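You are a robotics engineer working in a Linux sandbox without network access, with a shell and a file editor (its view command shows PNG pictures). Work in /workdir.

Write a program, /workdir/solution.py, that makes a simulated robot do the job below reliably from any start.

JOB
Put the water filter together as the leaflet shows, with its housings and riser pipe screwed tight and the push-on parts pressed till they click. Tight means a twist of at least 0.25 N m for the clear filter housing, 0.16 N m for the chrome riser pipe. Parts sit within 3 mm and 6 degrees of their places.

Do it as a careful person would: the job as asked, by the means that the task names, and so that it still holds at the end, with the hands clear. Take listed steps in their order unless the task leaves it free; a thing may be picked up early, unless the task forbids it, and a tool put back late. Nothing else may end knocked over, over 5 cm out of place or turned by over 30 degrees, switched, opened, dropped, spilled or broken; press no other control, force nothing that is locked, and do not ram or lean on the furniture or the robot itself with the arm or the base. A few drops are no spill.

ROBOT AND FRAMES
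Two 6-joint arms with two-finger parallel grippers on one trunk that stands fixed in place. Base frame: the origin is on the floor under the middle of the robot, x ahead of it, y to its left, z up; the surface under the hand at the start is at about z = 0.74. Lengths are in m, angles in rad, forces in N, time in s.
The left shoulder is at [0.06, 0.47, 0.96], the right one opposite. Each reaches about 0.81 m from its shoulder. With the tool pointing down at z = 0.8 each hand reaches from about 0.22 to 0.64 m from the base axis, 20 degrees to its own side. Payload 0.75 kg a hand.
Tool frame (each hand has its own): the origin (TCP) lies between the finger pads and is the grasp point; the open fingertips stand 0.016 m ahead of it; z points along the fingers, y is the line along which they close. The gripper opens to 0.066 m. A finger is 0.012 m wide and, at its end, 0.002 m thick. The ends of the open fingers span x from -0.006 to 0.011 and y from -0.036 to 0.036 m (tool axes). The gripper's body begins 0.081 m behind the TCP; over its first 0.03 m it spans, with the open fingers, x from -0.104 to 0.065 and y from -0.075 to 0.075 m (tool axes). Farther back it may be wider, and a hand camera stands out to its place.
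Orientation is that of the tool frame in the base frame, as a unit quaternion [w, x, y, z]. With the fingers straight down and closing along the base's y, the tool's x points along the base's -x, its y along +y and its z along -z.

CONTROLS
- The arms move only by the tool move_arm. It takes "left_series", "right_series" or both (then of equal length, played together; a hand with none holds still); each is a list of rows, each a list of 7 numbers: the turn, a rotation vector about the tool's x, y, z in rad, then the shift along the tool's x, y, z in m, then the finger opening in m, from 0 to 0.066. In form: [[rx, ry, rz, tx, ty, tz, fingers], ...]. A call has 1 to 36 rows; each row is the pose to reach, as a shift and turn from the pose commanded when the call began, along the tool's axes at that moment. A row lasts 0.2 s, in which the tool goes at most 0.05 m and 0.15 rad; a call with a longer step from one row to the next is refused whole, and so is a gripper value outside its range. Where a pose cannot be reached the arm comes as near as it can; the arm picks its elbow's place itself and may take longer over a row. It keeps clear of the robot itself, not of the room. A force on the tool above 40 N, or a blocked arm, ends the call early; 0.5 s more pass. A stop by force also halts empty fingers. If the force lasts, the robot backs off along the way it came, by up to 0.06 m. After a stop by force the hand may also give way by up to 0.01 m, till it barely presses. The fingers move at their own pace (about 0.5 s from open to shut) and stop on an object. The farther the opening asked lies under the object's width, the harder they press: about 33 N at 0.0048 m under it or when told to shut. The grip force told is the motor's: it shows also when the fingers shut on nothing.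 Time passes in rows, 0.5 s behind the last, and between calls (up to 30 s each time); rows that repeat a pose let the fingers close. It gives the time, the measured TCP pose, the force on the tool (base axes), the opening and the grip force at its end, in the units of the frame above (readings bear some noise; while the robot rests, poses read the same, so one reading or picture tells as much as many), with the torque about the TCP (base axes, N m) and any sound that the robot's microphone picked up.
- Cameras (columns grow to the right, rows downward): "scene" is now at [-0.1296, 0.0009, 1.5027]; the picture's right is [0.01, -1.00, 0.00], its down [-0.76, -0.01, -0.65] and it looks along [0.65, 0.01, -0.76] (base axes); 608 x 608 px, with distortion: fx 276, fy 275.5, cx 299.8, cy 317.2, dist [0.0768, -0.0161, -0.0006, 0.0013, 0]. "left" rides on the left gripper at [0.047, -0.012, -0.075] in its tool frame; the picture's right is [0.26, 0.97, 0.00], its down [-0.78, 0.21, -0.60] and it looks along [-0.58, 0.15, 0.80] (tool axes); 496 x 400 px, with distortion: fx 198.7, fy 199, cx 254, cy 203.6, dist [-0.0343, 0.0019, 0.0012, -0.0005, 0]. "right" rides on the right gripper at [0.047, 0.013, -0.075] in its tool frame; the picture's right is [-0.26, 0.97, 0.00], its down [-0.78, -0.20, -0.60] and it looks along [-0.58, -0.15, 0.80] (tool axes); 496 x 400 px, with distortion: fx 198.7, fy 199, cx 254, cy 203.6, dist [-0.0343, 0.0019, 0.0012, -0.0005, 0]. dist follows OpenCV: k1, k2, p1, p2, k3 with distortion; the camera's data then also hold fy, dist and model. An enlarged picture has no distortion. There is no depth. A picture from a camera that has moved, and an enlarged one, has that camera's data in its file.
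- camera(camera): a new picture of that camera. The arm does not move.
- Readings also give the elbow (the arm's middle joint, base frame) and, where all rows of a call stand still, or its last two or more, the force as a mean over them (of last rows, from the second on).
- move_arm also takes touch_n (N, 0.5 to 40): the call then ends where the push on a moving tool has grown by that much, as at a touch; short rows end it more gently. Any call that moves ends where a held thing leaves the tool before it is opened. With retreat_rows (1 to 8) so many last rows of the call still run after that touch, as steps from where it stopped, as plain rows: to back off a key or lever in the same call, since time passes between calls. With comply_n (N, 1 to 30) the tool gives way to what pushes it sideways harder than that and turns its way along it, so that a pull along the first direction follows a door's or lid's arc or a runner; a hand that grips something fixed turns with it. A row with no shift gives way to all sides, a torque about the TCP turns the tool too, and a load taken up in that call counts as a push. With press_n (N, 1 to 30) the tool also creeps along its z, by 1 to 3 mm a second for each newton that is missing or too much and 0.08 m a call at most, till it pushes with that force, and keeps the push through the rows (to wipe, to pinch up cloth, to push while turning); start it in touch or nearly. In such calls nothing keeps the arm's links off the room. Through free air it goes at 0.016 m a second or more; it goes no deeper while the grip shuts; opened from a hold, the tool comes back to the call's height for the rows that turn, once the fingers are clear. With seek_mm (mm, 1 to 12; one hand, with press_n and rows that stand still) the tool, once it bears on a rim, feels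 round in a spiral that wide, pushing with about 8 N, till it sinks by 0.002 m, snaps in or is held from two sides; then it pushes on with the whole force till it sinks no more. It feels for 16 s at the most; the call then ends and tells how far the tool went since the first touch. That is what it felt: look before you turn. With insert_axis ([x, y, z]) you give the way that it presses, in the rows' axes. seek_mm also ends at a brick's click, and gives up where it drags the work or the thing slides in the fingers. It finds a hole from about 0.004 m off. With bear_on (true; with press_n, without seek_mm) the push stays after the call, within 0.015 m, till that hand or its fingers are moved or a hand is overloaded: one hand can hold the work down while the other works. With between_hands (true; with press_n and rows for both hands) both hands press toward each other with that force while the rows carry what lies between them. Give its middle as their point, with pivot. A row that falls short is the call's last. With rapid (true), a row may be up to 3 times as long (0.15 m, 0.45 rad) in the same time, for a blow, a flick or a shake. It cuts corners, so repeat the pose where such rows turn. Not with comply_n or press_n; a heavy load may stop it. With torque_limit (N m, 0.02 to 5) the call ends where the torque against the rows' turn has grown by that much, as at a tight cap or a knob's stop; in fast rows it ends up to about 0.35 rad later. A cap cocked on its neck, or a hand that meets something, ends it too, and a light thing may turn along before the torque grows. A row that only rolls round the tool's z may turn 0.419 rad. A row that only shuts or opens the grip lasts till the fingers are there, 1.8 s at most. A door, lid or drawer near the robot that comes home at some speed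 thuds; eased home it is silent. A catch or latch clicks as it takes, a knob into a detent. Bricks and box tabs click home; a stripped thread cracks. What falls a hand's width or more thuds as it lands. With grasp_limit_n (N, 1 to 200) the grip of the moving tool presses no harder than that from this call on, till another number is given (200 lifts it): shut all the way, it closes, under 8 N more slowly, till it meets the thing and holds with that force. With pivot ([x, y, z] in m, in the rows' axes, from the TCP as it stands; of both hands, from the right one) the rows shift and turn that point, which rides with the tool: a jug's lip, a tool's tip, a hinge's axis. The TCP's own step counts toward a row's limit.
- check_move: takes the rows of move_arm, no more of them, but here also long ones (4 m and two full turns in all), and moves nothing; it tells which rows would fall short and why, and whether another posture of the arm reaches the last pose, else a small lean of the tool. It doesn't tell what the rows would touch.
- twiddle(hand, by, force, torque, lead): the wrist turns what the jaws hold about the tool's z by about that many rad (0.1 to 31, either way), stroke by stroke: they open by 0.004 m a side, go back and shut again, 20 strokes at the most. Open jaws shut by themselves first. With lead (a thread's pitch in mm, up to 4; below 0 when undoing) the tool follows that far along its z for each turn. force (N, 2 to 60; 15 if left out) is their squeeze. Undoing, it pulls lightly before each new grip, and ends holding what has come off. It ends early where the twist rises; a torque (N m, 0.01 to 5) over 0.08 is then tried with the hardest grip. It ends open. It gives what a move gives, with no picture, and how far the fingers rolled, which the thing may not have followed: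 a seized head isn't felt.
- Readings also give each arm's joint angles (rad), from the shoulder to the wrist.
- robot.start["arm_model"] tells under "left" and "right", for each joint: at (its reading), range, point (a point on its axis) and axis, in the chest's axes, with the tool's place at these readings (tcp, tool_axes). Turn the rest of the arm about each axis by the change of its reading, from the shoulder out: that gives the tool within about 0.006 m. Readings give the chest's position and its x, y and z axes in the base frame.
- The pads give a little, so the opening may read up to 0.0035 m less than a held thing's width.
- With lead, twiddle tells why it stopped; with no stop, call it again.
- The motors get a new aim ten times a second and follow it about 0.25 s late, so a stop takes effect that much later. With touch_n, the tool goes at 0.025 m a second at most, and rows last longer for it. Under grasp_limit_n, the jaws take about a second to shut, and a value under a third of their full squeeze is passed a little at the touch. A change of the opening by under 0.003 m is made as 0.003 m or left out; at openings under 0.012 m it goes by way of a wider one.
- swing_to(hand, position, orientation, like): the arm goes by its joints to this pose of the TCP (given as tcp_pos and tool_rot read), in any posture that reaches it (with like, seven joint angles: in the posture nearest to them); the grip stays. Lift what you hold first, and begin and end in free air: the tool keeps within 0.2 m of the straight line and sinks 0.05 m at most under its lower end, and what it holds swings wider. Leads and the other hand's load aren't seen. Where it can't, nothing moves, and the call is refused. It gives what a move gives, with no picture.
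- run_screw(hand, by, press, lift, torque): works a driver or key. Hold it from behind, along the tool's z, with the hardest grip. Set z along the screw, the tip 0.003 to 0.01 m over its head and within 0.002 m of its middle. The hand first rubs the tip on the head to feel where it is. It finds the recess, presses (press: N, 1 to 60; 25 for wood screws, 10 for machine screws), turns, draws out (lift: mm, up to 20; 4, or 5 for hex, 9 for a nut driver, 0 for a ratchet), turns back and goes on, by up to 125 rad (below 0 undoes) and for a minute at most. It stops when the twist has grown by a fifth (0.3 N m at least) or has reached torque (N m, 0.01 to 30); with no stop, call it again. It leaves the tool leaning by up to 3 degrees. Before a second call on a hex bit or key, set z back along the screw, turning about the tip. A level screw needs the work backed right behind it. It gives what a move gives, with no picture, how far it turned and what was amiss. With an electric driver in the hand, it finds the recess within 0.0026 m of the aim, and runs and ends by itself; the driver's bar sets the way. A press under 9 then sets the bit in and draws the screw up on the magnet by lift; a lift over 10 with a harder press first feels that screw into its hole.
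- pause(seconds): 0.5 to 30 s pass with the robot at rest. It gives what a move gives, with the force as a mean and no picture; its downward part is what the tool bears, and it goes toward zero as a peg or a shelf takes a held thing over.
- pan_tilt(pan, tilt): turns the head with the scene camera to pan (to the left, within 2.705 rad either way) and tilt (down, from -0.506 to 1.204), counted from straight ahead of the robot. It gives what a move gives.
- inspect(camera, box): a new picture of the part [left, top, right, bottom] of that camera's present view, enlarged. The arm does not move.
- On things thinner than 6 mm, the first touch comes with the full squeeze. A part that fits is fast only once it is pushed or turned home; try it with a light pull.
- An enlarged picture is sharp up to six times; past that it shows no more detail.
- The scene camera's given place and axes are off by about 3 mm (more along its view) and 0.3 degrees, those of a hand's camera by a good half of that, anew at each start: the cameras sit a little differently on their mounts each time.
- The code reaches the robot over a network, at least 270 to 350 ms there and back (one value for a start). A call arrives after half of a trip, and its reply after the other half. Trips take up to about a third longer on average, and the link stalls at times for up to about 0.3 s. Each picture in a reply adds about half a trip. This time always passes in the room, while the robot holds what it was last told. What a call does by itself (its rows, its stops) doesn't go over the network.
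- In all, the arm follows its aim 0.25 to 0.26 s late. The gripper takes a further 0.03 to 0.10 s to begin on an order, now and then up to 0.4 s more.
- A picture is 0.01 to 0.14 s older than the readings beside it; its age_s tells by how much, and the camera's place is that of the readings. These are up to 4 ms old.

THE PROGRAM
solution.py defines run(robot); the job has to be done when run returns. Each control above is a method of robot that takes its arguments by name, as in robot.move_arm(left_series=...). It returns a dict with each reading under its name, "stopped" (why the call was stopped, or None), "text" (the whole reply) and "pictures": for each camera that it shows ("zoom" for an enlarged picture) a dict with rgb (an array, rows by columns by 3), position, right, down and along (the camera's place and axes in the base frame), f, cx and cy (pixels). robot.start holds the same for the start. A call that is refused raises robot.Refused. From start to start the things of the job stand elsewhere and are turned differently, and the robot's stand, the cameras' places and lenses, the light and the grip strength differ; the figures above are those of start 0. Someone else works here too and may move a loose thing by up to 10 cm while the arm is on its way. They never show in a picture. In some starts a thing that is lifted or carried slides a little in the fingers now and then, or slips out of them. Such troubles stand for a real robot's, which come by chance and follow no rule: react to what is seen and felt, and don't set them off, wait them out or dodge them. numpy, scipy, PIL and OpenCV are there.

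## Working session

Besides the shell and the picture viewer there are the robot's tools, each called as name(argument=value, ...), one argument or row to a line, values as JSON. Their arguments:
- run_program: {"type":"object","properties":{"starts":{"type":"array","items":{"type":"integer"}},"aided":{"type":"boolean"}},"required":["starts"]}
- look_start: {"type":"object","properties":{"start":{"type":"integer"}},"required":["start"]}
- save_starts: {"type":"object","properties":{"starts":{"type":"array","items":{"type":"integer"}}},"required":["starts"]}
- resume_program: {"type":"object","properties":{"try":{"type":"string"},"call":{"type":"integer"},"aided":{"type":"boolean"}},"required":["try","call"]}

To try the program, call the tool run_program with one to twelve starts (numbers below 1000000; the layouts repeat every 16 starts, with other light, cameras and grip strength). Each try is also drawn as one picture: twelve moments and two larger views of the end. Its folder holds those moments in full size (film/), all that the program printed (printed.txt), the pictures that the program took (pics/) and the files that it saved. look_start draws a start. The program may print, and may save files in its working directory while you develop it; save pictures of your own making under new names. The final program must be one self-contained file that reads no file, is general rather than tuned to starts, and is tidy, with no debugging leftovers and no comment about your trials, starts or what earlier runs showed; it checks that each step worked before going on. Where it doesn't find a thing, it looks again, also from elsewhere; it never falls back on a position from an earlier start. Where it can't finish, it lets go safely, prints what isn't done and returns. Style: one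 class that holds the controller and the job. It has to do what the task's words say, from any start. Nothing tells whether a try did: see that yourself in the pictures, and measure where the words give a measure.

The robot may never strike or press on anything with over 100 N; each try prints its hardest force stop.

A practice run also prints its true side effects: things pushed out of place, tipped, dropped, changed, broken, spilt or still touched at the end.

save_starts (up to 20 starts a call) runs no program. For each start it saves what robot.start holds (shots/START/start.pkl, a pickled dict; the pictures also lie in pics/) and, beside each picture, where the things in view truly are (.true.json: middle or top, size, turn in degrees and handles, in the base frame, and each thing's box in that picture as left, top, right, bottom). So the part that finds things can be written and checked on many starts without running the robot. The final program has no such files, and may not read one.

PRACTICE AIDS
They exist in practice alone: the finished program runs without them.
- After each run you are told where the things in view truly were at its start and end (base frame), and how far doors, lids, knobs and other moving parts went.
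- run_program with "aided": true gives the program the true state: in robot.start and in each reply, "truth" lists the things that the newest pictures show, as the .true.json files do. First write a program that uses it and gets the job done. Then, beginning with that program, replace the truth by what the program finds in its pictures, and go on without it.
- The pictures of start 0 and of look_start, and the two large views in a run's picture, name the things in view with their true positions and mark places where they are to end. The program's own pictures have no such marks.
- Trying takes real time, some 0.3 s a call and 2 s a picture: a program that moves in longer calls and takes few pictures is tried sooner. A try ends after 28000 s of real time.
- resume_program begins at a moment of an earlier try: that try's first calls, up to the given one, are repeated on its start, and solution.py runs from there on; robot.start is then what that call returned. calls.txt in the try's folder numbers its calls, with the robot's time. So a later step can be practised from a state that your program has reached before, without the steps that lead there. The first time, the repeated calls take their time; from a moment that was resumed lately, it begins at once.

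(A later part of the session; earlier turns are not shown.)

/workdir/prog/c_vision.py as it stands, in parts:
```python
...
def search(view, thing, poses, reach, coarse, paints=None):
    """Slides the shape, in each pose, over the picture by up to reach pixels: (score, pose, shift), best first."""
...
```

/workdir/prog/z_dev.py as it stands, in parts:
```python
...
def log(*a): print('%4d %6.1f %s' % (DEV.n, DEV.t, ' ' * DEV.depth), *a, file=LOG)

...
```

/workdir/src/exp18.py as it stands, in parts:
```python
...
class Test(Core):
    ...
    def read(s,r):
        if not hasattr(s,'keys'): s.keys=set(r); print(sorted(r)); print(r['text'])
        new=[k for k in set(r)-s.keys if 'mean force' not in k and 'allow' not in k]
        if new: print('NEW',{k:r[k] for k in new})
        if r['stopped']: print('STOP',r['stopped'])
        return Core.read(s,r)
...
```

run_program(
  starts=[0,1,2,3,4,5,7,8],
  aided=true,
)

```text
start 0: the program ran to its end; ended at 1717 s after 960 calls; force stops 0; side effects: none; picture: runs/040_start0/film.png
truly, at the start (base frame, m): white filter base middle [0.436, 0.074, 0.764], turned -168.0 degrees; red seal ring middle [0.362, 0.417, 0.757], turned 101.0 degrees; white sediment cartridge middle [0.511, -0.276, 0.788], turned 48.0 degrees; red seal ring middle [0.377, 0.34, 0.757], turned 101.0 degrees; black carbon cartridge middle [0.573, -0.324, 0.788], turned 89.0 degrees; red seal ring middle [0.391, 0.264, 0.757], turned 101.0 degrees; green mineral cartridge middle [0.632, -0.122, 0.78], turned 44.0 degrees; clear filter housing middle [0.457, 0.421, 0.774], turned -16.0 degrees; clear filter housing middle [0.505, 0.364, 0.793], turned 101.0 degrees; clear filter housing middle [0.481, 0.295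, 0.774], turned 90.0 degrees; chrome riser pipe middle [0.441, -0.253, 0.759], turned -98.0 degrees; chrome swivel spout middle [0.387, -0.354, 0.757], turned -108.0 degrees; blue tap knob middle [0.47, -0.336, 0.756], turned 129.0 degrees; orange hose connector middle [0.49, -0.22, 0.757], turned 30.0 degrees; green housing board middle [0.446, 0.353, 0.747], turned -79.0 degrees; beige cartridge board middle [0.445, -0.275, 0.751], turned -90.0 degrees
truly, at the end (base frame, m): white filter base middle [0.435, 0.075, 0.764], turned -168.0 degrees; red seal ring middle [0.359, 0.058, 0.772], turned -84.0 degrees; white sediment cartridge middle [0.512, 0.092, 0.81], turned 167.0 degrees; red seal ring middle [0.435, 0.075, 0.772], turned -39.0 degrees; black carbon cartridge middle [0.435, 0.075, 0.81], turned 57.0 degrees; red seal ring middle [0.512, 0.092, 0.772], turned 23.0 degrees; green mineral cartridge middle [0.36, 0.059, 0.81], turned 27.0 degrees; clear filter housing middle [0.435, 0.075, 0.819], turned 59.0 degrees; clear filter housing middle [0.512, 0.092, 0.819], turned 48.0 degrees; clear filter housing middle [0.359, 0.058, 0.819], turned -140.0 degrees; chrome riser pipe middle [0.301, 0.045, 0.814], turned -126.0 degrees; chrome swivel spout middle [0.295, 0.069, 0.865], turned -168.0 degrees; blue tap knob middle [0.301, 0.045, 0.882], turned 158.0 degrees
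The water filter is assembled.

start 1: the program ran to its end; ended at 1720 s after 985 calls; force stops 0; side effects: none; picture: runs/040_start1/film.png
truly, at the start (base frame, m): white filter base middle [0.467, -0.016, 0.764], turned -135.0 degrees; red seal ring middle [0.321, 0.396, 0.757], turned 83.0 degrees; white sediment cartridge middle [0.503, -0.252, 0.788], turned 8.0 degrees; red seal ring middle [0.312, 0.318, 0.757], turned 83.0 degrees; black carbon cartridge middle [0.521, -0.413, 0.788], turned 126.0 degrees; red seal ring middle [0.303, 0.241, 0.757], turned 83.0 degrees; green mineral cartridge middle [0.568, -0.279, 0.78], turned 73.0 degrees; clear filter housing middle [0.45, 0.381, 0.793], turned 83.0 degrees; clear filter housing middle [0.441, 0.303, 0.793], turned 83.0 degrees; clear filter housing middle [0.432, 0.226, 0.793], turned 83.0 degrees; chrome riser pipe middle [0.281, -0.374, 0.759], turned 74.0 degrees; chrome swivel spout middle [0.316, -0.474, 0.749], turned 27.0 degrees; blue tap knob middle [0.442, -0.231, 0.756], turned -51.0 degrees; orange hose connector middle [0.426, -0.477, 0.749], turned 134.0 degrees; green housing board middle [0.382, 0.31, 0.747], turned -97.0 degrees; beige cartridge board middle [0.399, -0.324, 0.751], turned -91.0 degrees
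truly, at the end (base frame, m): white filter base middle [0.461, -0.011, 0.764], turned -132.0 degrees; red seal ring middle [0.514, 0.047, 0.772], turned -23.0 degrees; white sediment cartridge middle [0.514, 0.047, 0.81], turned 113.0 degrees; red seal ring middle [0.461, -0.012, 0.772], turned -7.0 degrees; black carbon cartridge middle [0.462, -0.011, 0.81], turned 114.0 degrees; red seal ring middle [0.409, -0.068, 0.772], turned 24.0 degrees; green mineral cartridge middle [0.409, -0.068, 0.81], turned -14.0 degrees; clear filter housing middle [0.409, -0.069, 0.819], turned 38.0 degrees; clear filter housing middle [0.461, -0.011, 0.819], turned 156.0 degrees; clear filter housing middle [0.514, 0.047, 0.819], turned -10.0 degrees; chrome riser pipe middle [0.369, -0.113, 0.814], turned -46.0 degrees; chrome swivel spout middle [0.351, -0.097, 0.865], turned -133.0 degrees; blue tap knob middle [0.369, -0.113, 0.882], turned -137.0 degrees; orange hose connector middle [0.553, 0.09, 0.794], turned -122.0 degrees
The water filter is assembled.

start 2: the program ran to its end; ended at 2395 s after 1442 calls; force stops 0; side effects: none; picture: runs/040_start2/film.png
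truly, at the start (base frame, m): white filter base middle [0.521, -0.017, 0.764], turned -5.0 degrees; red seal ring middle [0.426, 0.35, 0.757], turned 85.0 degrees; white sediment cartridge middle [0.563, -0.3, 0.788], turned -119.0 degrees; red seal ring middle [0.419, 0.273, 0.757], turned 85.0 degrees; black carbon cartridge middle [0.611, -0.398, 0.788], turned 16.0 degrees; red seal ring middle [0.412, 0.195, 0.757], turned 85.0 degrees; green mineral cartridge middle [0.672, -0.162, 0.78], turned 89.0 degrees; clear filter housing middle [0.555, 0.338, 0.793], turned 85.0 degrees; clear filter housing middle [0.548, 0.261, 0.793], turned 85.0 degrees; clear filter housing middle [0.501, 0.203, 0.774], turned 35.0 degrees; chrome riser pipe middle [0.516, -0.36, 0.759], turned -17.0 degrees; chrome swivel spout middle [0.334, -0.276, 0.754], turned 158.0 degrees; blue tap knob middle [0.434, -0.231, 0.756], turned 99.0 degrees; orange hose connector middle [0.374, -0.242, 0.757], turned -100.0 degrees; beige cartridge board middle [0.495, -0.325, 0.751], turned -90.0 degrees; green housing board middle [0.488, 0.266, 0.747], turned -95.0 degrees
truly, at the end (base frame, m): white filter base middle [0.514, -0.065, 0.764], turned -21.0 degrees; red seal ring middle [0.442, -0.036, 0.772], turned 12.0 degrees; white sediment cartridge middle [0.441, -0.036, 0.81], turned -111.0 degrees; red seal ring middle [0.587, -0.094, 0.772], turned 98.0 degrees; black carbon cartridge middle [0.514, -0.065, 0.81], turned 23.0 degrees; red seal ring middle [0.513, -0.065, 0.772], turned 44.0 degrees; green mineral cartridge middle [0.587, -0.094, 0.81], turned 83.0 degrees; clear filter housing middle [0.514, -0.065, 0.819], turned 119.0 degrees; clear filter housing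 middle [0.441, -0.037, 0.819], turned 43.0 degrees; clear filter housing middle [0.586, -0.094, 0.819], turned 74.0 degrees; chrome riser pipe middle [0.642, -0.116, 0.814], turned -101.0 degrees; chrome swivel spout middle [0.334, -0.276, 0.754], turned 158.0 degrees; blue tap knob middle [0.434, -0.231, 0.756], turned 99.0 degrees; orange hose connector middle [0.387, -0.015, 0.794], turned -10.0 degrees; green housing board middle [0.488, 0.266, 0.747], turned -95.0 degrees; beige cartridge board middle [0.495, -0.325, 0.751], turned -90.0 degrees
Trying again: no hand has room to turn the riser.
Trying again: no hand has room to turn the riser.
Trying again: no hand has room to turn the riser.
Trying again: no hand has room to turn the riser.
Trying again: no hand has room to turn the riser.
Trying again: no hand has room to turn the riser.

start 3: the program ran to its end; ended at 448 s after 301 calls; force stops 0; side effects: none; picture: runs/040_start3/film.png
truly, at the start (base frame, m): white filter base middle [0.57, -0.076, 0.764], turned 25.0 degrees; red seal ring middle [0.496, 0.364, 0.757], turned 78.0 degrees; white sediment cartridge middle [0.674, -0.413, 0.788], turned -72.0 degrees; red seal ring middle [0.479, 0.288, 0.757], turned 78.0 degrees; black carbon cartridge middle [0.811, -0.379, 0.78], turned -66.0 degrees; red seal ring middle [0.463, 0.211, 0.757], turned 78.0 degrees; green mineral cartridge middle [0.665, -0.344, 0.788], turned 172.0 degrees; clear filter housing middle [0.608, 0.352, 0.776], turned -76.0 degrees; clear filter housing middle [0.606, 0.26, 0.793], turned 78.0 degrees; clear filter housing middle [0.565, 0.195, 0.774], turned 15.0 degrees; chrome riser pipe middle [0.51, -0.252, 0.759], turned 135.0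 degrees; chrome swivel spout middle [0.431, -0.435, 0.758], turned -137.0 degrees; blue tap knob middle [0.48, -0.32, 0.756], turned 158.0 degrees; orange hose connector middle [0.605, -0.361, 0.757], turned 47.0 degrees; green housing board middle [0.548, 0.273, 0.747], turned -102.0 degrees; beige cartridge board middle [0.555, -0.332, 0.751], turned -90.0 degrees
truly, at the end (base frame, m): white filter base middle [0.524, -0.018, 0.764], turned 52.0 degrees; red seal ring middle [0.573, 0.043, 0.772], turned -43.0 degrees; white sediment cartridge middle [0.476, -0.078, 0.81], turned -22.0 degrees; red seal ring middle [0.476, -0.078, 0.772], turned -1.0 degrees; black carbon cartridge middle [0.811, -0.379, 0.78], turned -66.0 degrees; red seal ring middle [0.524, -0.018, 0.772], turned 18.0 degrees; green mineral cartridge middle [0.573, 0.044, 0.81], turned -127.0 degrees; clear filter housing middle [0.603, 0.351, 0.776], turned -162.0 degrees; clear filter housing middle [0.606, 0.26, 0.793], turned 78.0 degrees; clear filter housing middle [0.565, 0.195, 0.774], turned 66.0 degrees; chrome riser pipe middle [0.511, -0.252, 0.759], turned 98.0 degrees; chrome swivel spout middle [0.431, -0.435, 0.758], turned -137.0 degrees; blue tap knob middle [0.48, -0.32, 0.756], turned 158.0 degrees; orange hose connector middle [0.608, -0.363, 0.757], turned -41.0 degrees
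Trying again: stopped in row 5 (right hand): the held thing left the tool; the commanded pose is now the measured one.
Trying again: no grasp takes the black to its seat.
Trying again: no grasp takes the black to its seat.
Trying again: no grasp takes the black to its seat.
Trying again: no grasp takes the black to its seat.
Trying again: no grasp takes the black to its seat.

start 4: the program ran to its end; ended at 2031 s after 1146 calls; force stops 1, the hardest at 40 N; side effects: none; picture: runs/040_start4/film.png
truly, at the start (base frame, m): white filter base middle [0.535, -0.057, 0.764], turned -168.0 degrees; red seal ring middle [0.398, 0.327, 0.757], turned 90.0 degrees; white sediment cartridge middle [0.566, -0.345, 0.788], turned -151.0 degrees; red seal ring middle [0.398, 0.249, 0.757], turned 90.0 degrees; black carbon cartridge middle [0.608, -0.467, 0.788], turned -157.0 degrees; red seal ring middle [0.399, 0.171, 0.757], turned 90.0 degrees; green mineral cartridge middle [0.681, -0.245, 0.78], turned 32.0 degrees; clear filter housing middle [0.528, 0.328, 0.793], turned 90.0 degrees; clear filter housing middle [0.528, 0.25, 0.793], turned 90.0 degrees; clear filter housing middle [0.529, 0.172, 0.793], turned 90.0 degrees; chrome riser pipe middle [0.517, -0.285, 0.761], turned 74.0 degrees; chrome swivel spout middle [0.489, -0.456, 0.757], turned 164.0 degrees; blue tap knob middle [0.372, -0.392, 0.756], turned 168.0 degrees; orange hose connector middle [0.446, -0.384, 0.757], turned -71.0 degrees; green housing board middle [0.468, 0.25, 0.747], turned -90.0 degrees; beige cartridge board middle [0.49, -0.372, 0.751], turned -92.0 degrees
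truly, at the end (base frame, m): white filter base middle [0.508, 0.001, 0.764], turned -145.0 degrees; red seal ring middle [0.572, 0.046, 0.772], turned 42.0 degrees; white sediment cartridge middle [0.572, 0.046, 0.81], turned -60.0 degrees; red seal ring middle [0.508, 0.001, 0.772], turned 10.0 degrees; black carbon cartridge middle [0.508, 0.001, 0.81], turned -167.0 degrees; red seal ring middle [0.445, -0.045, 0.772], turned 64.0 degrees; green mineral cartridge middle [0.445, -0.044, 0.81], turned 8.0 degrees; clear filter housing middle [0.508, 0.001, 0.819], turned 150.0 degrees; clear filter housing middle [0.445, -0.044, 0.819], turned -13.0 degrees; clear filter housing middle [0.572, 0.046, 0.819], turned -16.0 degrees; chrome riser pipe middle [0.396, -0.079, 0.814], turned -173.0 degrees; chrome swivel spout middle [0.382, -0.059, 0.865], turned -145.0 degrees; blue tap knob middle [0.396, -0.079, 0.882], turned 83.0 degrees; orange hose connector middle [0.619, 0.079, 0.794], turned 167.0 degrees
Trying again: stopped in row 1 (right hand): the force on the tool passed its limit at 40 N (the readings are from after the stop); the commanded pose is now the measured one.
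Trying again: the housing isn't between the fingers.
Trying again: stopped in row 5 (right hand): the held thing left the tool; the commanded pose is now the measured one.
Trying again: stopped in row 5 (right hand): the held thing left the tool; the commanded pose is now the measured one.
The water filter is assembled.

start 5: the program ran to its end; ended at 226 s after 146 calls; force stops 0; side effects: none; picture: runs/040_start5/film.png
truly, at the start (base frame, m): white filter base middle [0.533, 0.02, 0.764], turned 172.0 degrees; red seal ring middle [0.41, 0.338, 0.757], turned 98.0 degrees; white sediment cartridge middle [0.794, -0.376, 0.78], turned -6.0 degrees; red seal ring middle [0.42, 0.261, 0.757], turned 98.0 degrees; black carbon cartridge middle [0.687, -0.308, 0.78], turned -133.0 degrees; red seal ring middle [0.43, 0.184, 0.757], turned 98.0 degrees; green mineral cartridge middle [0.674, -0.238, 0.78], turned -116.0 degrees; clear filter housing middle [0.516, 0.336, 0.774], turned -21.0 degrees; clear filter housing middle [0.549, 0.278, 0.793], turned 98.0 degrees; clear filter housing middle [0.559, 0.201, 0.793], turned 98.0 degrees; chrome riser pipe middle [0.526, -0.259, 0.759], turned -140.0 degrees; chrome swivel spout middle [0.356, -0.383, 0.757], turned 68.0 degrees; blue tap knob middle [0.417, -0.214, 0.756], turned 17.0 degrees; orange hose connector middle [0.375, -0.432, 0.76], turned -5.0 degrees; green housing board middle [0.489, 0.27, 0.747], turned -82.0 degrees
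truly, at the end (base frame, m): white filter base middle [0.533, 0.02, 0.764], turned 172.0 degrees; red seal ring middle [0.41, 0.338, 0.757], turned 98.0 degrees; white sediment cartridge middle [0.794, -0.376, 0.78], turned -6.0 degrees; red seal ring middle [0.42, 0.261, 0.757], turned 98.0 degrees; black carbon cartridge middle [0.687, -0.308, 0.78], turned -133.0 degrees; red seal ring middle [0.43, 0.184, 0.757], turned 98.0 degrees; green mineral cartridge middle [0.674, -0.238, 0.78], turned -116.0 degrees; clear filter housing middle [0.516, 0.336, 0.774], turned -21.0 degrees; clear filter housing middle [0.549, 0.278, 0.793], turned 98.0 degrees; clear filter housing middle [0.559, 0.201, 0.793], turned 98.0 degrees; chrome riser pipe middle [0.526, -0.259, 0.759], turned -140.0 degrees; chrome swivel spout middle [0.356, -0.383, 0.757], turned 68.0 degrees; blue tap knob middle [0.417, -0.214, 0.756], turned 17.0 degrees; orange hose connector middle [0.375, -0.432, 0.76], turned -5.0 degrees
Trying again: no hand reaches the base to turn it.
Trying again: no hand reaches the base to turn it.
Trying again: no hand reaches the base to turn it.
Trying again: no hand reaches the base to turn it.
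Trying again: no hand reaches the base to turn it.
Trying again: no hand reaches the base to turn it.

start 7: the program ran to its end; ended at 1834 s after 1047 calls; force stops 0; side effects: none; picture: runs/040_start7/film.png
truly, at the start (base frame, m): white filter base middle [0.488, 0.139, 0.764], turned -174.0 degrees; red seal ring middle [0.355, 0.446, 0.757], turned 85.0 degrees; white sediment cartridge middle [0.712, -0.298, 0.78], turned 47.0 degrees; red seal ring middle [0.349, 0.369, 0.757], turned 85.0 degrees; black carbon cartridge middle [0.567, -0.366, 0.788], turned 8.0 degrees; red seal ring middle [0.343, 0.291, 0.757], turned 85.0 degrees; green mineral cartridge middle [0.641, -0.265, 0.78], turned -38.0 degrees; clear filter housing middle [0.485, 0.436, 0.793], turned 85.0 degrees; clear filter housing middle [0.479, 0.358, 0.793], turned 85.0 degrees; clear filter housing middle [0.472, 0.28, 0.793], turned 85.0 degrees; chrome riser pipe middle [0.461, -0.299, 0.759], turned -98.0 degrees; chrome swivel spout middle [0.405, -0.325, 0.757], turned 104.0 degrees; blue tap knob middle [0.337, -0.388, 0.756], turned 83.0 degrees; orange hose connector middle [0.442, -0.214, 0.757], turned 117.0 degrees; beige cartridge board middle [0.434, -0.301, 0.751], turned -86.0 degrees; green housing board middle [0.419, 0.363, 0.747], turned -95.0 degrees
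truly, at the end (base frame, m): white filter base middle [0.487, 0.143, 0.764], turned -174.0 degrees; red seal ring middle [0.41, 0.134, 0.772], turned -89.0 degrees; white sediment cartridge middle [0.565, 0.151, 0.81], turned -171.0 degrees; red seal ring middle [0.487, 0.143, 0.772], turned -89.0 degrees; black carbon cartridge middle [0.487, 0.143, 0.81], turned -16.0 degrees; red seal ring middle [0.565, 0.151, 0.772], turned 63.0 degrees; green mineral cartridge middle [0.41, 0.134, 0.81], turned 72.0 degrees; clear filter housing middle [0.565, 0.151, 0.819], turned 146.0 degrees; clear filter housing middle [0.487, 0.143, 0.819], turned -165.0 degrees; clear filter housing middle [0.41, 0.134, 0.819], turned -123.0 degrees; chrome riser pipe middle [0.35, 0.127, 0.814], turned -165.0 degrees; chrome swivel spout middle [0.347, 0.152, 0.865], turned -174.0 degrees; blue tap knob middle [0.35, 0.127, 0.882], turned 53.0 degrees; orange hose connector middle [0.622, 0.157, 0.794], turned 85.0 degrees; green housing board middle [0.419, 0.363, 0.747], turned -95.0 degrees
Trying again: the housing isn't where it was.
The water filter is assembled.

start 8: the program ran to its end; ended at 1880 s after 1092 calls; force stops 0; side effects: none; picture: runs/040_start8/film.png
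truly, at the start (base frame, m): white filter base middle [0.48, -0.066, 0.764], turned 160.0 degrees; red seal ring middle [0.38, 0.377, 0.757], turned 82.0 degrees; white sediment cartridge middle [0.704, -0.373, 0.78], turned 69.0 degrees; red seal ring middle [0.369, 0.3, 0.757], turned 82.0 degrees; black carbon cartridge middle [0.629, -0.218, 0.78], turned -23.0 degrees; red seal ring middle [0.359, 0.223, 0.757], turned 82.0 degrees; green mineral cartridge middle [0.654, -0.293, 0.754], turned 95.0 degrees; clear filter housing middle [0.509, 0.36, 0.793], turned 82.0 degrees; clear filter housing middle [0.452, 0.294, 0.774], turned 1.0 degrees; clear filter housing middle [0.487, 0.205, 0.793], turned 82.0 degrees; chrome riser pipe middle [0.476, -0.257, 0.759], turned -146.0 degrees; chrome swivel spout middle [0.404, -0.383, 0.757], turned 97.0 degrees; blue tap knob middle [0.362, -0.278, 0.756], turned 11.0 degrees; orange hose connector middle [0.317, -0.401, 0.757], turned 138.0 degrees; beige cartridge board middle [0.445, -0.325, 0.751], turned -90.0 degrees; green housing board middle [0.439, 0.291, 0.747], turned -98.0 degrees
truly, at the end (base frame, m): white filter base middle [0.478, -0.07, 0.764], turned 162.0 degrees; red seal ring middle [0.551, -0.095, 0.772], turned 122.0 degrees; white sediment cartridge middle [0.552, -0.095, 0.81], turned 67.0 degrees; red seal ring middle [0.478, -0.07, 0.772], turned -22.0 degrees; black carbon cartridge middle [0.478, -0.07, 0.81], turned -39.0 degrees; red seal ring middle [0.403, -0.046, 0.772], turned 45.0 degrees; green mineral cartridge middle [0.403, -0.045, 0.81], turned -48.0 degrees; clear filter housing middle [0.478, -0.07, 0.819], turned -33.0 degrees; clear filter housing middle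 [0.552, -0.095, 0.819], turned -3.0 degrees; clear filter housing middle [0.404, -0.046, 0.819], turned -1.0 degrees; chrome riser pipe middle [0.347, -0.027, 0.814], turned 176.0 degrees; chrome swivel spout middle [0.354, -0.004, 0.865], turned 163.0 degrees; blue tap knob middle [0.347, -0.027, 0.882], turned 67.0 degrees
The water filter is assembled.
```

```bash
cd /workdir
cat > tmp/dg.py <<'EOF'
import sys,glob,re
from collections import defaultdict
Q=defaultdict(list)
for d in sorted(glob.glob('/workdir/runs/%s_*'%sys.argv[1]),key=lambda d:int(d.split('start')[1])):
    L=open(d+'/log.txt').read().split('\n'); out=[]; ctx=''; y0=None; tight=[]; plans=[]
    for l in L:
        w=l.split()
        if len(w)<3: continue
        if w[2] in('take','insert','seat_of','put_down','survey'): ctx=w[2]
        if w[2]=='PLAN': plans.append(w[3][:2]+w[5][0].upper()+('>' if ' rest' in l else '')+('%.0f'%float(w[6]) if float(w[6])>3.5 else ''))
        if w[2]=='drag': plans.append('DRAG')
        if w[2]=='push_home': plans.append('PUSH')
        if w[2]=='turn' and w[3]=='spout': plans.append('SWIVEL')
        if w[2]=='track' and ctx!='survey': Q[w[3],ctx].append(float(w[5][1:]))
        if w[2]=='locate' and float(w[5])>0:
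            m=re.search(r'd=\[(.*?)\]',l); e=max(abs(float(v)) for v in m.group(1).split()) if m else 0
            Q[w[3],'loc' if e<8 else 'LOCBAD'].append(float(w[5]))
        if w[2]=='track' and ctx=='seat_of' and w[3] in('housing','riser'):
            m=re.findall(r'\[ *(-?\d+)\. +(-?\d+)\. +(\d+)\.\] t\d+ y(-?\d+)',l)
            if m:
                x,_,z,y=map(int,m[0])
                if z in(88,87,89) or (w[3]=='riser' and z>78): y0=y
                elif y0 is not None: tight.append('%s%d'%(w[3][0],(y0-y+180)%360-180)); y0=None
        if w[2] in('MISHAP','STOP','REFUSED','CRASH','unsettled') or 'thud' in l or 'crack' in l or (w[2]=='sight' and 'False' in l and '-s' in sys.argv): out.append('   '+' '.join(w[:1]+w[2:])[:110])
        if w[2]=='END': end=' '.join(w[1:])[:70]
    print(d.split('/')[-1],end,'|',*tight); print('  ',*plans)
    prev=None
    for o in out:
        if o.split()[1:]!=prev: print(o)
        prev=o.split()[1:]
if '-q' in sys.argv:
    for k in sorted(Q): v=sorted(Q[k]); print(k,len(v),v[:4],v[len(v)//2],v[-1])
EOF
python tmp/dg.py 040 -q
```

```text
040_start0 1716.5 END cpu 75 mem 220 undone [] | h8 h6 h5 r0
   riL riL riL whR blR grR hoL hoL hoL coR>14 coL riR spR knR
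   196 unsettled [-0. 0.3 2.3] tol 0.9
040_start1 1720.0 END cpu 80 mem 223 undone [] | h105 h5 h7 r0
   riL riL riL whR blR grR hoL hoL hoL coR>4 coL riR spR knR
   746 unsettled [-3.4 0.5 -3. ] tol 2.0
040_start2 2392.2 END cpu 114 mem 224 undone ['riser', 'spout', 'knob'] | h5 h5 h6 r-21
   DRAG riL riL riL> riR grR blR whR hoL hoL hoL> hoR coR riR
   133 unsettled [-0.5 -0.6 2.3] tol 0.9
   470 unsettled [1.7 2.4 0.4] tol 1.5
   1335 MISHAP no hand has room to turn the riser
040_start3 417.4 END cpu 52 mem 229 undone ['black', 'housing', 'housing', 'housi |
   DRAG riL riL riL grR grR whR
   139 unsettled [-0.8 3. -4. ] tol 2.0
   185 STOP move_arm stopped in row 5 (right hand): the held thing left the tool; the commanded pose is now the m
   186 MISHAP stopped in row 5 (right hand): the held thing left the tool; the commanded pose is now the measured
   237 unsettled [ 1. -0.2 2.9] tol 1.2
040_start4 2030.8 END cpu 93 mem 225 undone [] | h8 h36 h66 r0
   DRAG DRAG riL riL riL whR blR grR hoL hoL hoL coR>6 coL coL riR riR riR spR knR
   79 STOP move_arm stopped in row 1 (right hand): the force on the tool passed its limit at 40 N (the readings a
   80 MISHAP stopped in row 1 (right hand): the force on the tool passed its limit at 40 N (the readings are from
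   101 unsettled [-1.1 -0.8 -1.6] tol 1.0
   194 unsettled [ 1.9 -1.9 5.5] tol 2.0
   338 unsettled [1.4 0.3 3.7] tol 1.5
   409 MISHAP the housing isn't between the fingers
   863 STOP move_arm stopped in row 5 (right hand): the held thing left the tool; the commanded pose is now the m
   864 MISHAP stopped in row 5 (right hand): the held thing left the tool; the commanded pose is now the measured
   888 STOP move_arm stopped in row 5 (right hand): the held thing left the tool; the commanded pose is now the m
   889 MISHAP stopped in row 5 (right hand): the held thing left the tool; the commanded pose is now the measured
040_start5 218.6 END cpu 45 mem 226 undone ['ring', 'ring', 'ring', 'white', 'bla |
   DRAG DRAG DRAG DRAG DRAG DRAG
   75 MISHAP no hand reaches the base to turn it
040_start7 1833.3 END cpu 85 mem 226 undone [] | h5 h30 h22 r0
   riL riL riL grR blR whR> whL hoL hoL hoL hoL coR>7 coL4 riR spR knR PUSH
   210 unsettled [0.6 0.8 2.1] tol 0.9
   468 unsettled [ 0.4 -2.1 0.7] tol 0.9
   587 MISHAP the housing isn't where it was
040_start8 1880.3 END cpu 73 mem 238 undone [] | h23 h5 h18 r0
   riL riL riL5 whR blR grR hoL hoL hoL> hoR coR>6 coR riR4 spR knR
   145 unsettled [ 0.2 -0.6 2.2] tol 0.9
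('black', 'insert') 13 [0.4, 0.43, 0.43, 0.44] 0.46 0.52
('black', 'loc') 8 [1.98, 2.13, 2.19, 2.19] 2.22 2.29
('black', 'seat_of') 6 [0.36, 0.4, 0.4, 0.41] 0.41 0.43
('black', 'take') 6 [0.46, 0.47, 0.48, 0.48] 0.48 0.52
('connector', 'insert') 12 [0.45, 0.45, 0.45, 0.45] 0.5 0.59
('connector', 'loc') 8 [1.63, 2.0, 2.12, 2.17] 2.28 2.42
('connector', 'put_down') 5 [0.34, 0.35, 0.42, 0.43] 0.42 0.45
('connector', 'seat_of') 6 [0.53, 0.53, 0.55, 0.56] 0.56 0.61
('connector', 'take') 12 [0.42, 0.47, 0.47, 0.48] 0.51 0.59
('green', 'LOCBAD') 3 [1.16, 1.38, 1.41] 1.38 1.41
('green', 'insert') 14 [0.42, 0.42, 0.46, 0.46] 0.5 0.62
('green', 'loc') 8 [2.01, 2.02, 2.03, 2.03] 2.05 2.32
('green', 'seat_of') 7 [0.43, 0.48, 0.49, 0.5] 0.5 0.56
('green', 'take') 8 [0.34, 0.37, 0.48, 0.48] 0.49 0.57
('housing', 'LOCBAD') 1 [0.76] 0.76 0.76
('housing', 'insert') 55 [0.37, 0.37, 0.38, 0.38] 0.43 0.52
('housing', 'loc') 25 [1.67, 1.7, 1.8, 1.89] 1.96 2.41
('housing', 'put_down') 2 [0.45, 0.48] 0.48 0.48
('housing', 'seat_of') 36 [0.42, 0.42, 0.42, 0.44] 0.48 0.55
('housing', 'take') 21 [0.09, 0.36, 0.41, 0.41] 0.45 0.55
('knob', 'insert') 10 [0.37, 0.43, 0.46, 0.47] 0.53 0.61
('knob', 'loc') 8 [2.18, 2.4, 2.53, 2.54] 2.54 2.72
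('knob', 'seat_of') 6 [0.48, 0.54, 0.57, 0.67] 0.67 0.69
('knob', 'take') 5 [0.53, 0.63, 0.67, 0.68] 0.67 0.7
('ring', 'insert') 42 [0.55, 0.55, 0.55, 0.55] 0.63 0.71
('ring', 'loc') 24 [1.91, 2.18, 2.41, 2.41] 2.49 2.66
('ring', 'put_down') 1 [0.65] 0.65 0.65
('ring', 'seat_of') 21 [0.54, 0.55, 0.57, 0.57] 0.6 0.68
('ring', 'take') 22 [0.54, 0.56, 0.56, 0.56] 0.59 0.71
('riser', 'LOCBAD') 6 [0.9, 0.92, 0.95, 0.96] 0.96 1.1
('riser', 'insert') 16 [0.27, 0.28, 0.34, 0.34] 0.39 0.52
('riser', 'loc') 40 [1.23, 1.23, 1.23, 1.24] 1.32 1.7
('riser', 'seat_of') 16 [0.34, 0.38, 0.38, 0.39] 0.44 0.53
('riser', 'take') 8 [0.31, 0.33, 0.4, 0.42] 0.44 0.54
('spout', 'LOCBAD') 27 [0.32, 1.05, 1.06, 1.06] 1.18 1.98
('spout', 'insert') 11 [0.36, 0.37, 0.37, 0.38] 0.39 0.46
('spout', 'loc') 22 [1.18, 1.19, 1.19, 1.2] 1.33 1.67
('spout', 'seat_of') 5 [0.36, 0.4, 0.42, 0.42] 0.42 0.42
('spout', 'take') 5 [0.34, 0.42, 0.44, 0.45] 0.44 0.47
('white', 'insert') 14 [0.4, 0.41, 0.41, 0.42] 0.44 0.48
('white', 'loc') 8 [1.63, 1.85, 1.85, 1.88] 1.88 2.0
('white', 'put_down') 1 [0.51] 0.51 0.51
('white', 'seat_of') 7 [0.29, 0.41, 0.42, 0.42] 0.42 0.46
('white', 'take') 8 [0.35, 0.37, 0.41, 0.41] 0.42 0.48
```

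```bash
cd /workdir; for r in 1 4 7 8 2; do echo == $r; grep -A14 "secure housing\|secure riser" runs/040_start$r/log.txt | grep "strokes\|turned\|track" | sed 's/off.*tilt [0-9]*\/[0-9]*//; s/twist \(|[-0-9.]*| \)\{5,\}|[-0-9.]*|//' | cut -c12-190 | awk '/track/{printf "%s ", $0; next} /strokes/{printf "%s ", $0; next} {print}' | sed 's/  */ /g' | head -8; done
```

```text
== 1
 track housing slr q0.53 n250 [78. -0. 88.] t0 y-85 strokes right lean0.0d az0.0 z62 2.4 turned housing dz 8.5 
 strokes right lean0.0d az0.0 z62 2.4 turned housing dz 0.5 twist |-0.05| -0.03 0.02 0.02 0.04 0.02 -0.01 0.11 0.0 0.02 0.05 0.01 0.05 0.02 |0.00| -0.03 0.15 0.93 |-0.01| 0.72 |-0.01| 0.76
 track housing sr q0.54 n141 [78. -1. 79.] t0 y170 track housing slr q0.54 n238 [-0. 0. 88.] t0 y-67 strokes right lean0.4d az0.0 z63 1.8 turned housing dz 8.5 
 strokes right lean0.2d az0.0 z63 1.0 turned housing dz 0.5 twist |-0.04| -0.04 -0.0 -0.07 0.02 -0.02 -0.01 |-0.03| 0.45 |-0.04| 0.8 |-0.08| 0.68
 track housing sr q0.55 n161 [-0. 0. 79.] t0 y-72 track housing slr q0.52 n241 [-78. 1. 88.] t0 y129 strokes left lean0.6d az0.0 z63 0.7 turned housing dz 8.5 
 strokes left lean0.6d az0.0 z63 0.7 turned housing dz 0.5 twist |0.01| -0.05 -0.02 -0.06 -0.09 |-0.10| -0.22 -0.08 0.4 |0.05| 0.28 |-0.11| 0.23 |-0.02| 0.36
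 track housing slr q0.49 n231 [-79. 1. 79.] t0 y122 track riser slr q0.34 n159 [137. -0. 80.] t0 y86 strokes right lean0.2d az0.0 z66 1.4 turned riser dz 5.7 
 strokes right lean0.8d az0.0 z18 0.7 turned riser dz 0.3 twist |0.15| 0.05 0.1 0.14 |0.01| 0.04 0.08 0.15 |0.06| 0.22 |-0.18| 0.18
== 4
 track housing slr q0.42 n256 [-79. -1. 88.] t0 y135 strokes left lean0.8d az0.0 z64 0.5 turned housing dz 3.3 
 strokes left lean0.6d az0.0 z63 1.0 turned housing dz 5.2 
 strokes left lean0.6u az0.0 z60 0.5 turned housing dz 0.5 twist |-0.02| -0.04 -0.11 -0.09 |-0.02| -0.26 -0.14 0.32 |-0.04| 0.54 |-0.03| 0.59
 track housing sl q0.46 n140 [-78. -0. 79.] t0 y127 track housing slr q0.44 n231 [-0. 0. 88.] t0 y-29 strokes right lean0.6d az0.0 z63 1.4 turned housing dz 8.5 
 strokes right lean0.6d az0.0 z63 1.4 turned housing dz 0.5 twist |-0.06| -0.25 -0.21 -0.16 -0.12 -0.17 -0.22 -0.21 -0.2 |0.05| 0.04 0.36 |-0.01| 0.4 |-0.03| 0.34
 track housing sr q0.50 n167 [-0. 0. 79.] t0 y-65 track housing slr q0.46 n219 [78. 0. 88.] t0 y-163 strokes right lean0.2d az0.0 z63 1.8 turned housing dz 8.5 
 strokes right lean0.2d az0.0 z63 1.8 turned housing dz 0.5 twist |0.01| -0.09 -0.08 -0.07 -0.02 -0.1 -0.07 -0.04 0.01 0.01 -0.09 |-0.08| 0.03 0.33 |-0.05| 0.79 |-0.07| 0.74
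 track housing sr q0.51 n159 [78. 0. 79.] t0 y131 track riser sr q0.46 n70 [138. 1. 80.] t0 y-27 strokes right lean0.4d az0.0 z66 1.8 turned riser dz 5.7 
== 7
 track housing slr q0.48 n239 [-78. 1. 88.] t0 y-35 strokes left lean0.6d az0.0 z63 1.0 turned housing dz 8.5 
 strokes left lean0.4d az0.0 z63 1.0 turned housing dz 0.5 twist |-0.16| -0.11 -0.07 -0.1 -0.04 0.01 -0.0 |-0.01| 0.41 |-0.08| 0.38 |0.04| 0.37
 track housing slr q0.47 n230 [-78. 0. 79.] t0 y-40 track housing slr q0.45 n235 [ 0. 0. 88.] t0 y38 strokes left lean0.0d az0.0 z62 1.4 turned housing dz 8.5 
 strokes left lean0.0d az0.0 z62 1.0 turned housing dz 0.5 twist |-0.01| 0.04 0.05 0.07 0.09 -0.02 0.02 |-0.02| 0.04 0.08 0.01 0.3 |-0.03| 1.02 |-0.01| 0.66
 track housing sl q0.49 n145 [ 0. 0. 79.] t0 y8 track housing slr q0.50 n224 [79. -1. 88.] t0 y71 strokes left lean0.0d az0.0 z62 1.4 turned housing dz 8.5 
 strokes left lean0.2u az0.0 z61 1.4 turned housing dz 0.5 twist |-0.03| 0.02 0.01 -0.0 0.0 -0.0 0.06 0.02 -0.02 |-0.08| 0.03 0.65 |-0.06| 0.61 |-0.04| 0.55
 track housing sl q0.48 n108 [79. -1. 79.] t0 y49 track riser slr q0.47 n109 [138. 2. 80.] t0 y9 strokes left lean0.2d az0.0 z66 1.4 turned riser dz 5.7 
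 strokes left lean0.8d az0.0 z18 0.7 turned riser dz 0.3 twist |-0.05| 0.06 0.04 0.0 -0.11 |-0.07| 0.05 0.05 0.35 |-0.05| 0.26 |-0.10| 0.34
== 8
 track housing slr q0.42 n245 [-3. 1. 88.] t0 y-172 strokes right lean0.2d az0.0 z63 1.8 turned housing dz 8.5 
 strokes right lean0.2d az0.0 z63 1.8 turned housing dz 0.5 twist |0.02| 0.01 -0.05 -0.02 -0.07 -0.07 -0.08 0.06 0.24 |-0.01| 0.6 |-0.01| 0.57
 track housing sr q0.42 n151 [-0. 0. 79.] t0 y165 track housing slr q0.48 n250 [77. -1. 88.] t0 y-158 strokes right lean0.2d az0.0 z63 1.4 turned housing dz 8.5 
 strokes right lean0.0d az0.0 z62 1.0 turned housing dz 0.5 twist |-0.03| -0.07 0.01 -0.02 0.02 0.03 0.03 |-0.01| 0.22 |-0.04| 0.58 |-0.06| 0.5
 track housing sr q0.44 n151 [78. -0. 79.] t0 y-163 track housing sr q0.46 n80 [-78. -3. 89.] t1 y-147 strokes right lean0.8u az0.0 z59 0.5 turned housing dz 8.5 
 strokes right lean0.8u az0.0 z59 0.5 turned housing dz 0.5 twist |-0.06| 0.08 0.03 -0.02 |-0.08| 0.02 0.44 |-0.11| 0.41 |-0.15| 0.45
 track housing sr q0.45 n137 [-78. -0. 79.] t0 y-165 track riser slr q0.43 n158 [138. -1. 80.] t0 y13 strokes right lean0.0u az0.0 z65 1.4 turned riser dz 5.7 
 strokes right lean0.8d az0.0 z18 1.0 turned riser dz 0.3 twist |-0.20| -0.03 -0.01 -0.06 0.11 0.02 0.04 |0.01| -0.01 0.17 |0.03| 0.17 |0.02| 0.1 0.15 |-0.00| 0.19 |0.03| 0.21
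== 2
 track housing slr q0.48 n247 [ 0. 0. 88.] t0 y144 strokes right lean0.4d az0.0 z63 1.8 turned housing dz 8.5 
 strokes right lean0.4d az0.0 z63 1.4 turned housing dz 0.5 twist |0.07| -0.12 -0.23 -0.27 -0.32 -0.3 0.39 |0.02| 0.38 |0.01| 0.4
 track housing sr q0.44 n144 [ 0. 0. 79.] t0 y139 track housing slr q0.44 n213 [-78. -0. 88.] t0 y70 strokes right lean0.2d az0.0 z63 1.0 turned housing dz 8.5 
 strokes right lean0.4d az0.0 z63 1.0 turned housing dz 0.5 twist |0.09| -0.07 0.05 0.03 0.02 0.07 0.36 |-0.06| 0.53 |-0.03| 0.56
 track housing sr q0.53 n149 [-78. -1. 79.] t0 y65 track housing sr q0.45 n103 [78. 0. 88.] t0 y101 strokes right lean0.8u az0.0 z59 0.5 turned housing dz 8.5 
 strokes right lean0.8u az0.0 z59 0.3 turned housing dz 0.5 twist |0.05| 0.09 0.05 |-0.04| 0.24 |-0.16| 0.15 0.52 |-0.01| 0.56 |-0.13| 0.61
 track housing sr q0.47 n140 [78. 1. 79.] t0 y95 track riser slr q0.44 n131 [138. 0. 80.] t0 y-101 strokes right lean0.8d az0.0 z66 0.3 turned riser dz 5.7 
 turned riser dz 0.0 twist
```

```bash
cd /workdir; cat > tmp/lg.sh <<'EOF'
#!/bin/bash
# lg.sh run from to
awk -v a=$2 -v b=$3 '$1>=a && $1<=b' /workdir/runs/$1/log.txt | grep -v "large\|track [a-z]* s q" | sed 's/  */ /g' | cut -c1-${4:-170}
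EOF
chmod +x tmp/lg.sh; tmp/lg.sh 040_start4 66 112; echo; tmp/lg.sh 040_start4 318 430 200; echo; tmp/lg.sh 040_start4 855 920
```

```text
 66 118.6 locate riser sr 1.55 d=[ 1.5 -0.8 -3.5] tilt 98/93
 68 121.3 locate riser sr 0.92 d=[ -30.9 -172.7 -2.9] tilt 94/93
 69 121.3 locate riser sr 1.56 d=[ 1.5 -0.9 -3.5] tilt 99/93
 70 121.3 locate riser sr 0.95 d=[ -29.7 -171.5 -4.2] tilt 94/93
 71 121.3 locate spout sr 1.53 d=[ 1.3 -1.3 -3.7] tilt 91/90
 72 121.3 locate spout sr 1.67 d=[ 0.4 -0.6 -2.8] tilt 90/90
 72 121.3 === ADVANCE ring cpu 20 ([0.535, -0.057, 0.764], -168.0)
 72 121.3 drag -1 0.36
 79 139.3 STOP move_arm stopped in row 1 (right hand): the force on the tool passed its limit at 40 N (the readings are from after the stop); the commanded pose is now th
 80 140.4 MISHAP stopped in row 1 (right hand): the force on the tool passed its limit at 40 N (the readings are from after the stop); the commanded pose is now the measu
 80 140.4 recover
 94 156.2 survey 
 94 156.2 === ADVANCE ring cpu 25 ([0.535, -0.057, 0.764], -168.0)
 94 156.2 drag -1 0.36
 101 176.9 unsettled [-1.1 -0.8 -1.6] tol 1.0
 103 180.2 grip 0.0414 29.4

 321 512.6 lower left housing 
 323 515.7 press 3 dz [0.3 0.1 0.3] F [1.5 1.1 9.8] op 0.0497
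 327 521.3 secure housing
 327 521.3 seat_of housing 0.0425
 330 521.3 track housing slr q0.42 n256 off [-7 -1 0] [-0.2 0.2 0.5] d=[-0.5 -0.5 0.5] tilt 0/0 [-79. -1. 88.] t0 y135
 330 521.3 turn housing 17.8
 330 521.3 strokes left lean0.8d az0.0 z64 0.5
 338 533.0 unsettled [1.4 0.3 3.7] tol 1.5
 339 535.2 grip 0.0494 17.5
 409 658.4 turned housing dz 3.3 twist |-0.05| |-0.17| |-0.05| |0.02| |-0.14| |-0.16| |-0.07| |0.02| |-0.05| |-0.07| |0.06| |-0.10| |0.09| |0.04| |0.03|
 409 658.4 MISHAP the housing isn't between the fingers
 409 658.4 recover
 423 672.1 sight scene True q0.47 n134 off [-0. 0.1 63.3 -3.4 8.6 -0. ]
 423 672.1 review housing
 423 672.1 survey 
 423 672.1 === ADVANCE housing cpu 48 ([0.51, 0.002, 0.764], -145.0)
 423 672.1 secure housing
 423 672.1 turn housing 10.8
 423 672.1 strokes left lean0.6d az0.0 z63 1.0
 426 684.9 sight left False q0.56 n19 off [-2.2 0.3 1.9 -0.1 -0.5 0.1]

 856 1494.9 track connector slr q0.53 n80 off [ 2 -4 0] [-0. -0.2 -1. ] d=[ 0.4 -0.2 -1. ] tilt 0/0 [-136. -0. 54.] t0 y-49
 856 1494.9 === ADVANCE riser cpu 69 ([0.509, 0.002, 0.764], -145.0)
 856 1494.9 PLAN riser 0.138 right 2.4 lean1.4d az0.0 z54 spin 4.45 0.1s
 856 1494.9 take 
 859 1504.2 track riser rs q0.31 n101 off [-15 8 60] [-3.9 1.3 1.8] d=[-0.6 -0. -0.8] tilt 100/93 
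 862 1509.7 grip 0.0149 29.0
 863 1512.0 STOP move_arm stopped in row 5 (right hand): the held thing left the tool; the commanded pose is now the measured one | stops so far: 1, the hardest at 40 N s
 864 1513.0 MISHAP stopped in row 5 (right hand): the held thing left the tool; the commanded pose is now the measured one
 864 1513.0 recover
 878 1526.7 survey 
 879 1526.7 locate riser sr 1.57 d=[ 0.5 0.1 -2.4] tilt 95/93
 881 1538.0 locate riser sr 1.64 d=[-0.3 0.4 -1.5] tilt 94/93
 881 1538.0 === ADVANCE riser cpu 73 ([0.509, 0.002, 0.764], -145.0)
 881 1538.0 PLAN riser 0.138 right 2.1 lean1.0d az-0.3 z43 spin 2.62 0.1s
 881 1538.0 take 
 884 1542.3 track riser rs q0.44 n103 off [22 -7 16] [-1.2 0.1 1.2] d=[-1.6 0.5 -0.3] tilt 92/93 
 887 1547.8 grip 0.0147 29.4
 888 1550.1 STOP move_arm stopped in row 5 (right hand): the held thing left the tool; the commanded pose is now the measured one | stops so far: 1, the hardest at 40 N s
 889 1551.2 MISHAP stopped in row 5 (right hand): the held thing left the tool; the commanded pose is now the measured one
 889 1551.2 recover
 902 1559.8 survey 
 903 1559.8 locate riser sr 1.47 d=[ 0.4 -1.1 -2.7] tilt 96/93
 905 1571.3 locate riser sr 1.54 d=[ 0.6 1.3 -2.4] tilt 96/93
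 906 1571.3 locate riser sr 1.46 d=[ 0.4 0.7 -2.3] tilt 97/93
 907 1571.3 locate riser sr 1.54 d=[ 0.6 -0.1 -2.7] tilt 98/93
 907 1571.3 === ADVANCE riser cpu 78 ([0.509, 0.002, 0.764], -145.0)
 907 1571.3 PLAN riser 0.138 right 2.5 lean1.0u az-0.3 z38 spin 2.36 0.1s
 907 1571.3 take 
 910 1580.5 track riser rs q0.45 n96 off [ 38 -11 26] [-2. -0.3 1.6] d=[-1.3 1. -0.8] tilt 94/93 
 913 1586.0 grip 0.0149 28.7
 914 1587.9 insert right riser 2.3561944901923453
 920 1607.8 track riser sr q0.50 n30 off [-21 -49 0] [-2.2 0.6 1.1] d=[-3.1 0.8 2.1] tilt 3/1 [138. -0. 101.] t1 y-29
```

```bash
cd /workdir; ls runs/040_start4/ov | awk -F_ '$1>=70 && $1<=110 || $1>=850&&$1<=912' | tr '\n' ' '; ls runs/040_start4/pics | head -5; ls runs/040_start4/pics | wc -l; python tmp/mo.py /tmp/m.png 1440 runs/040_start4/ov/0859_riser.jpg runs/040_start4/ov/0884_riser.jpg runs/040_start4/ov/0910_riser.jpg runs/040_start3/ov/018*_green.jpg; cat tmp/mo.py; sed -n 74,82p runs/040_start4/calls.txt; du -sh runs; df -h /workdir | tail -1
```

```text
0070_loc_riser.jpg 0071_loc_spout.jpg 0072_loc_spout.jpg 0094_black.jpg 0094_connector.jpg 0094_green.jpg 0094_housing.jpg 0094_knob.jpg 0094_ring.jpg 0094_riser.jpg 0094_spout.jpg 0094_white.jpg 0856_connector.jpg 0859_riser.jpg 0878_knob.jpg 0878_spout.jpg 0879_loc_riser.jpg 0881_loc_riser.jpg 0884_riser.jpg 0902_knob.jpg 0902_spout.jpg 0903_loc_riser.jpg 0905_loc_riser.jpg 0906_loc_riser.jpg 0907_loc_riser.jpg 0910_riser.jpg 000_left.json
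000_left.png
000_right.json
000_right.png
000_scene.json
564
import sys,cv2,numpy as np,os
# mo.py out width files... : montage of images, packed in rows
W=int(sys.argv[2]); rows=[[]]
for f in sys.argv[3:]:
    im=cv2.imread(f); cv2.putText(im,'/'.join([f.split('/')[-3][-7:],os.path.basename(f)[:-4]]),(4,14),0,.45,(0,255,255),1)
    if sum(i.shape[1] for i in rows[-1])+im.shape[1]>W: rows.append([])
    rows[-1].append(im)
out=[]
for r in rows:
    if not r: continue
    h=max(i.shape[0] for i in r); c=np.zeros((h,max(W,sum(i.shape[1] for i in r)),3),np.uint8); x=0
    for i in r: c[:i.shape[0],x:x+i.shape[1]]=i; x+=i.shape[1]
    out.append(c[:,:W])
cv2.imwrite(sys.argv[1],np.vstack(out))
74 133.4 s inspect
75 133.9 s inspect
76 134.4 s inspect
77 136.4 s move_arm
78 138.1 s move_arm
79 139.3 s move_arm
80 140.4 s swing_to
81 141.6 s move_arm
82 142.8 s move_arm
2.6G	runs
/dev/vda        252G  4.6G   77G   6% /
```

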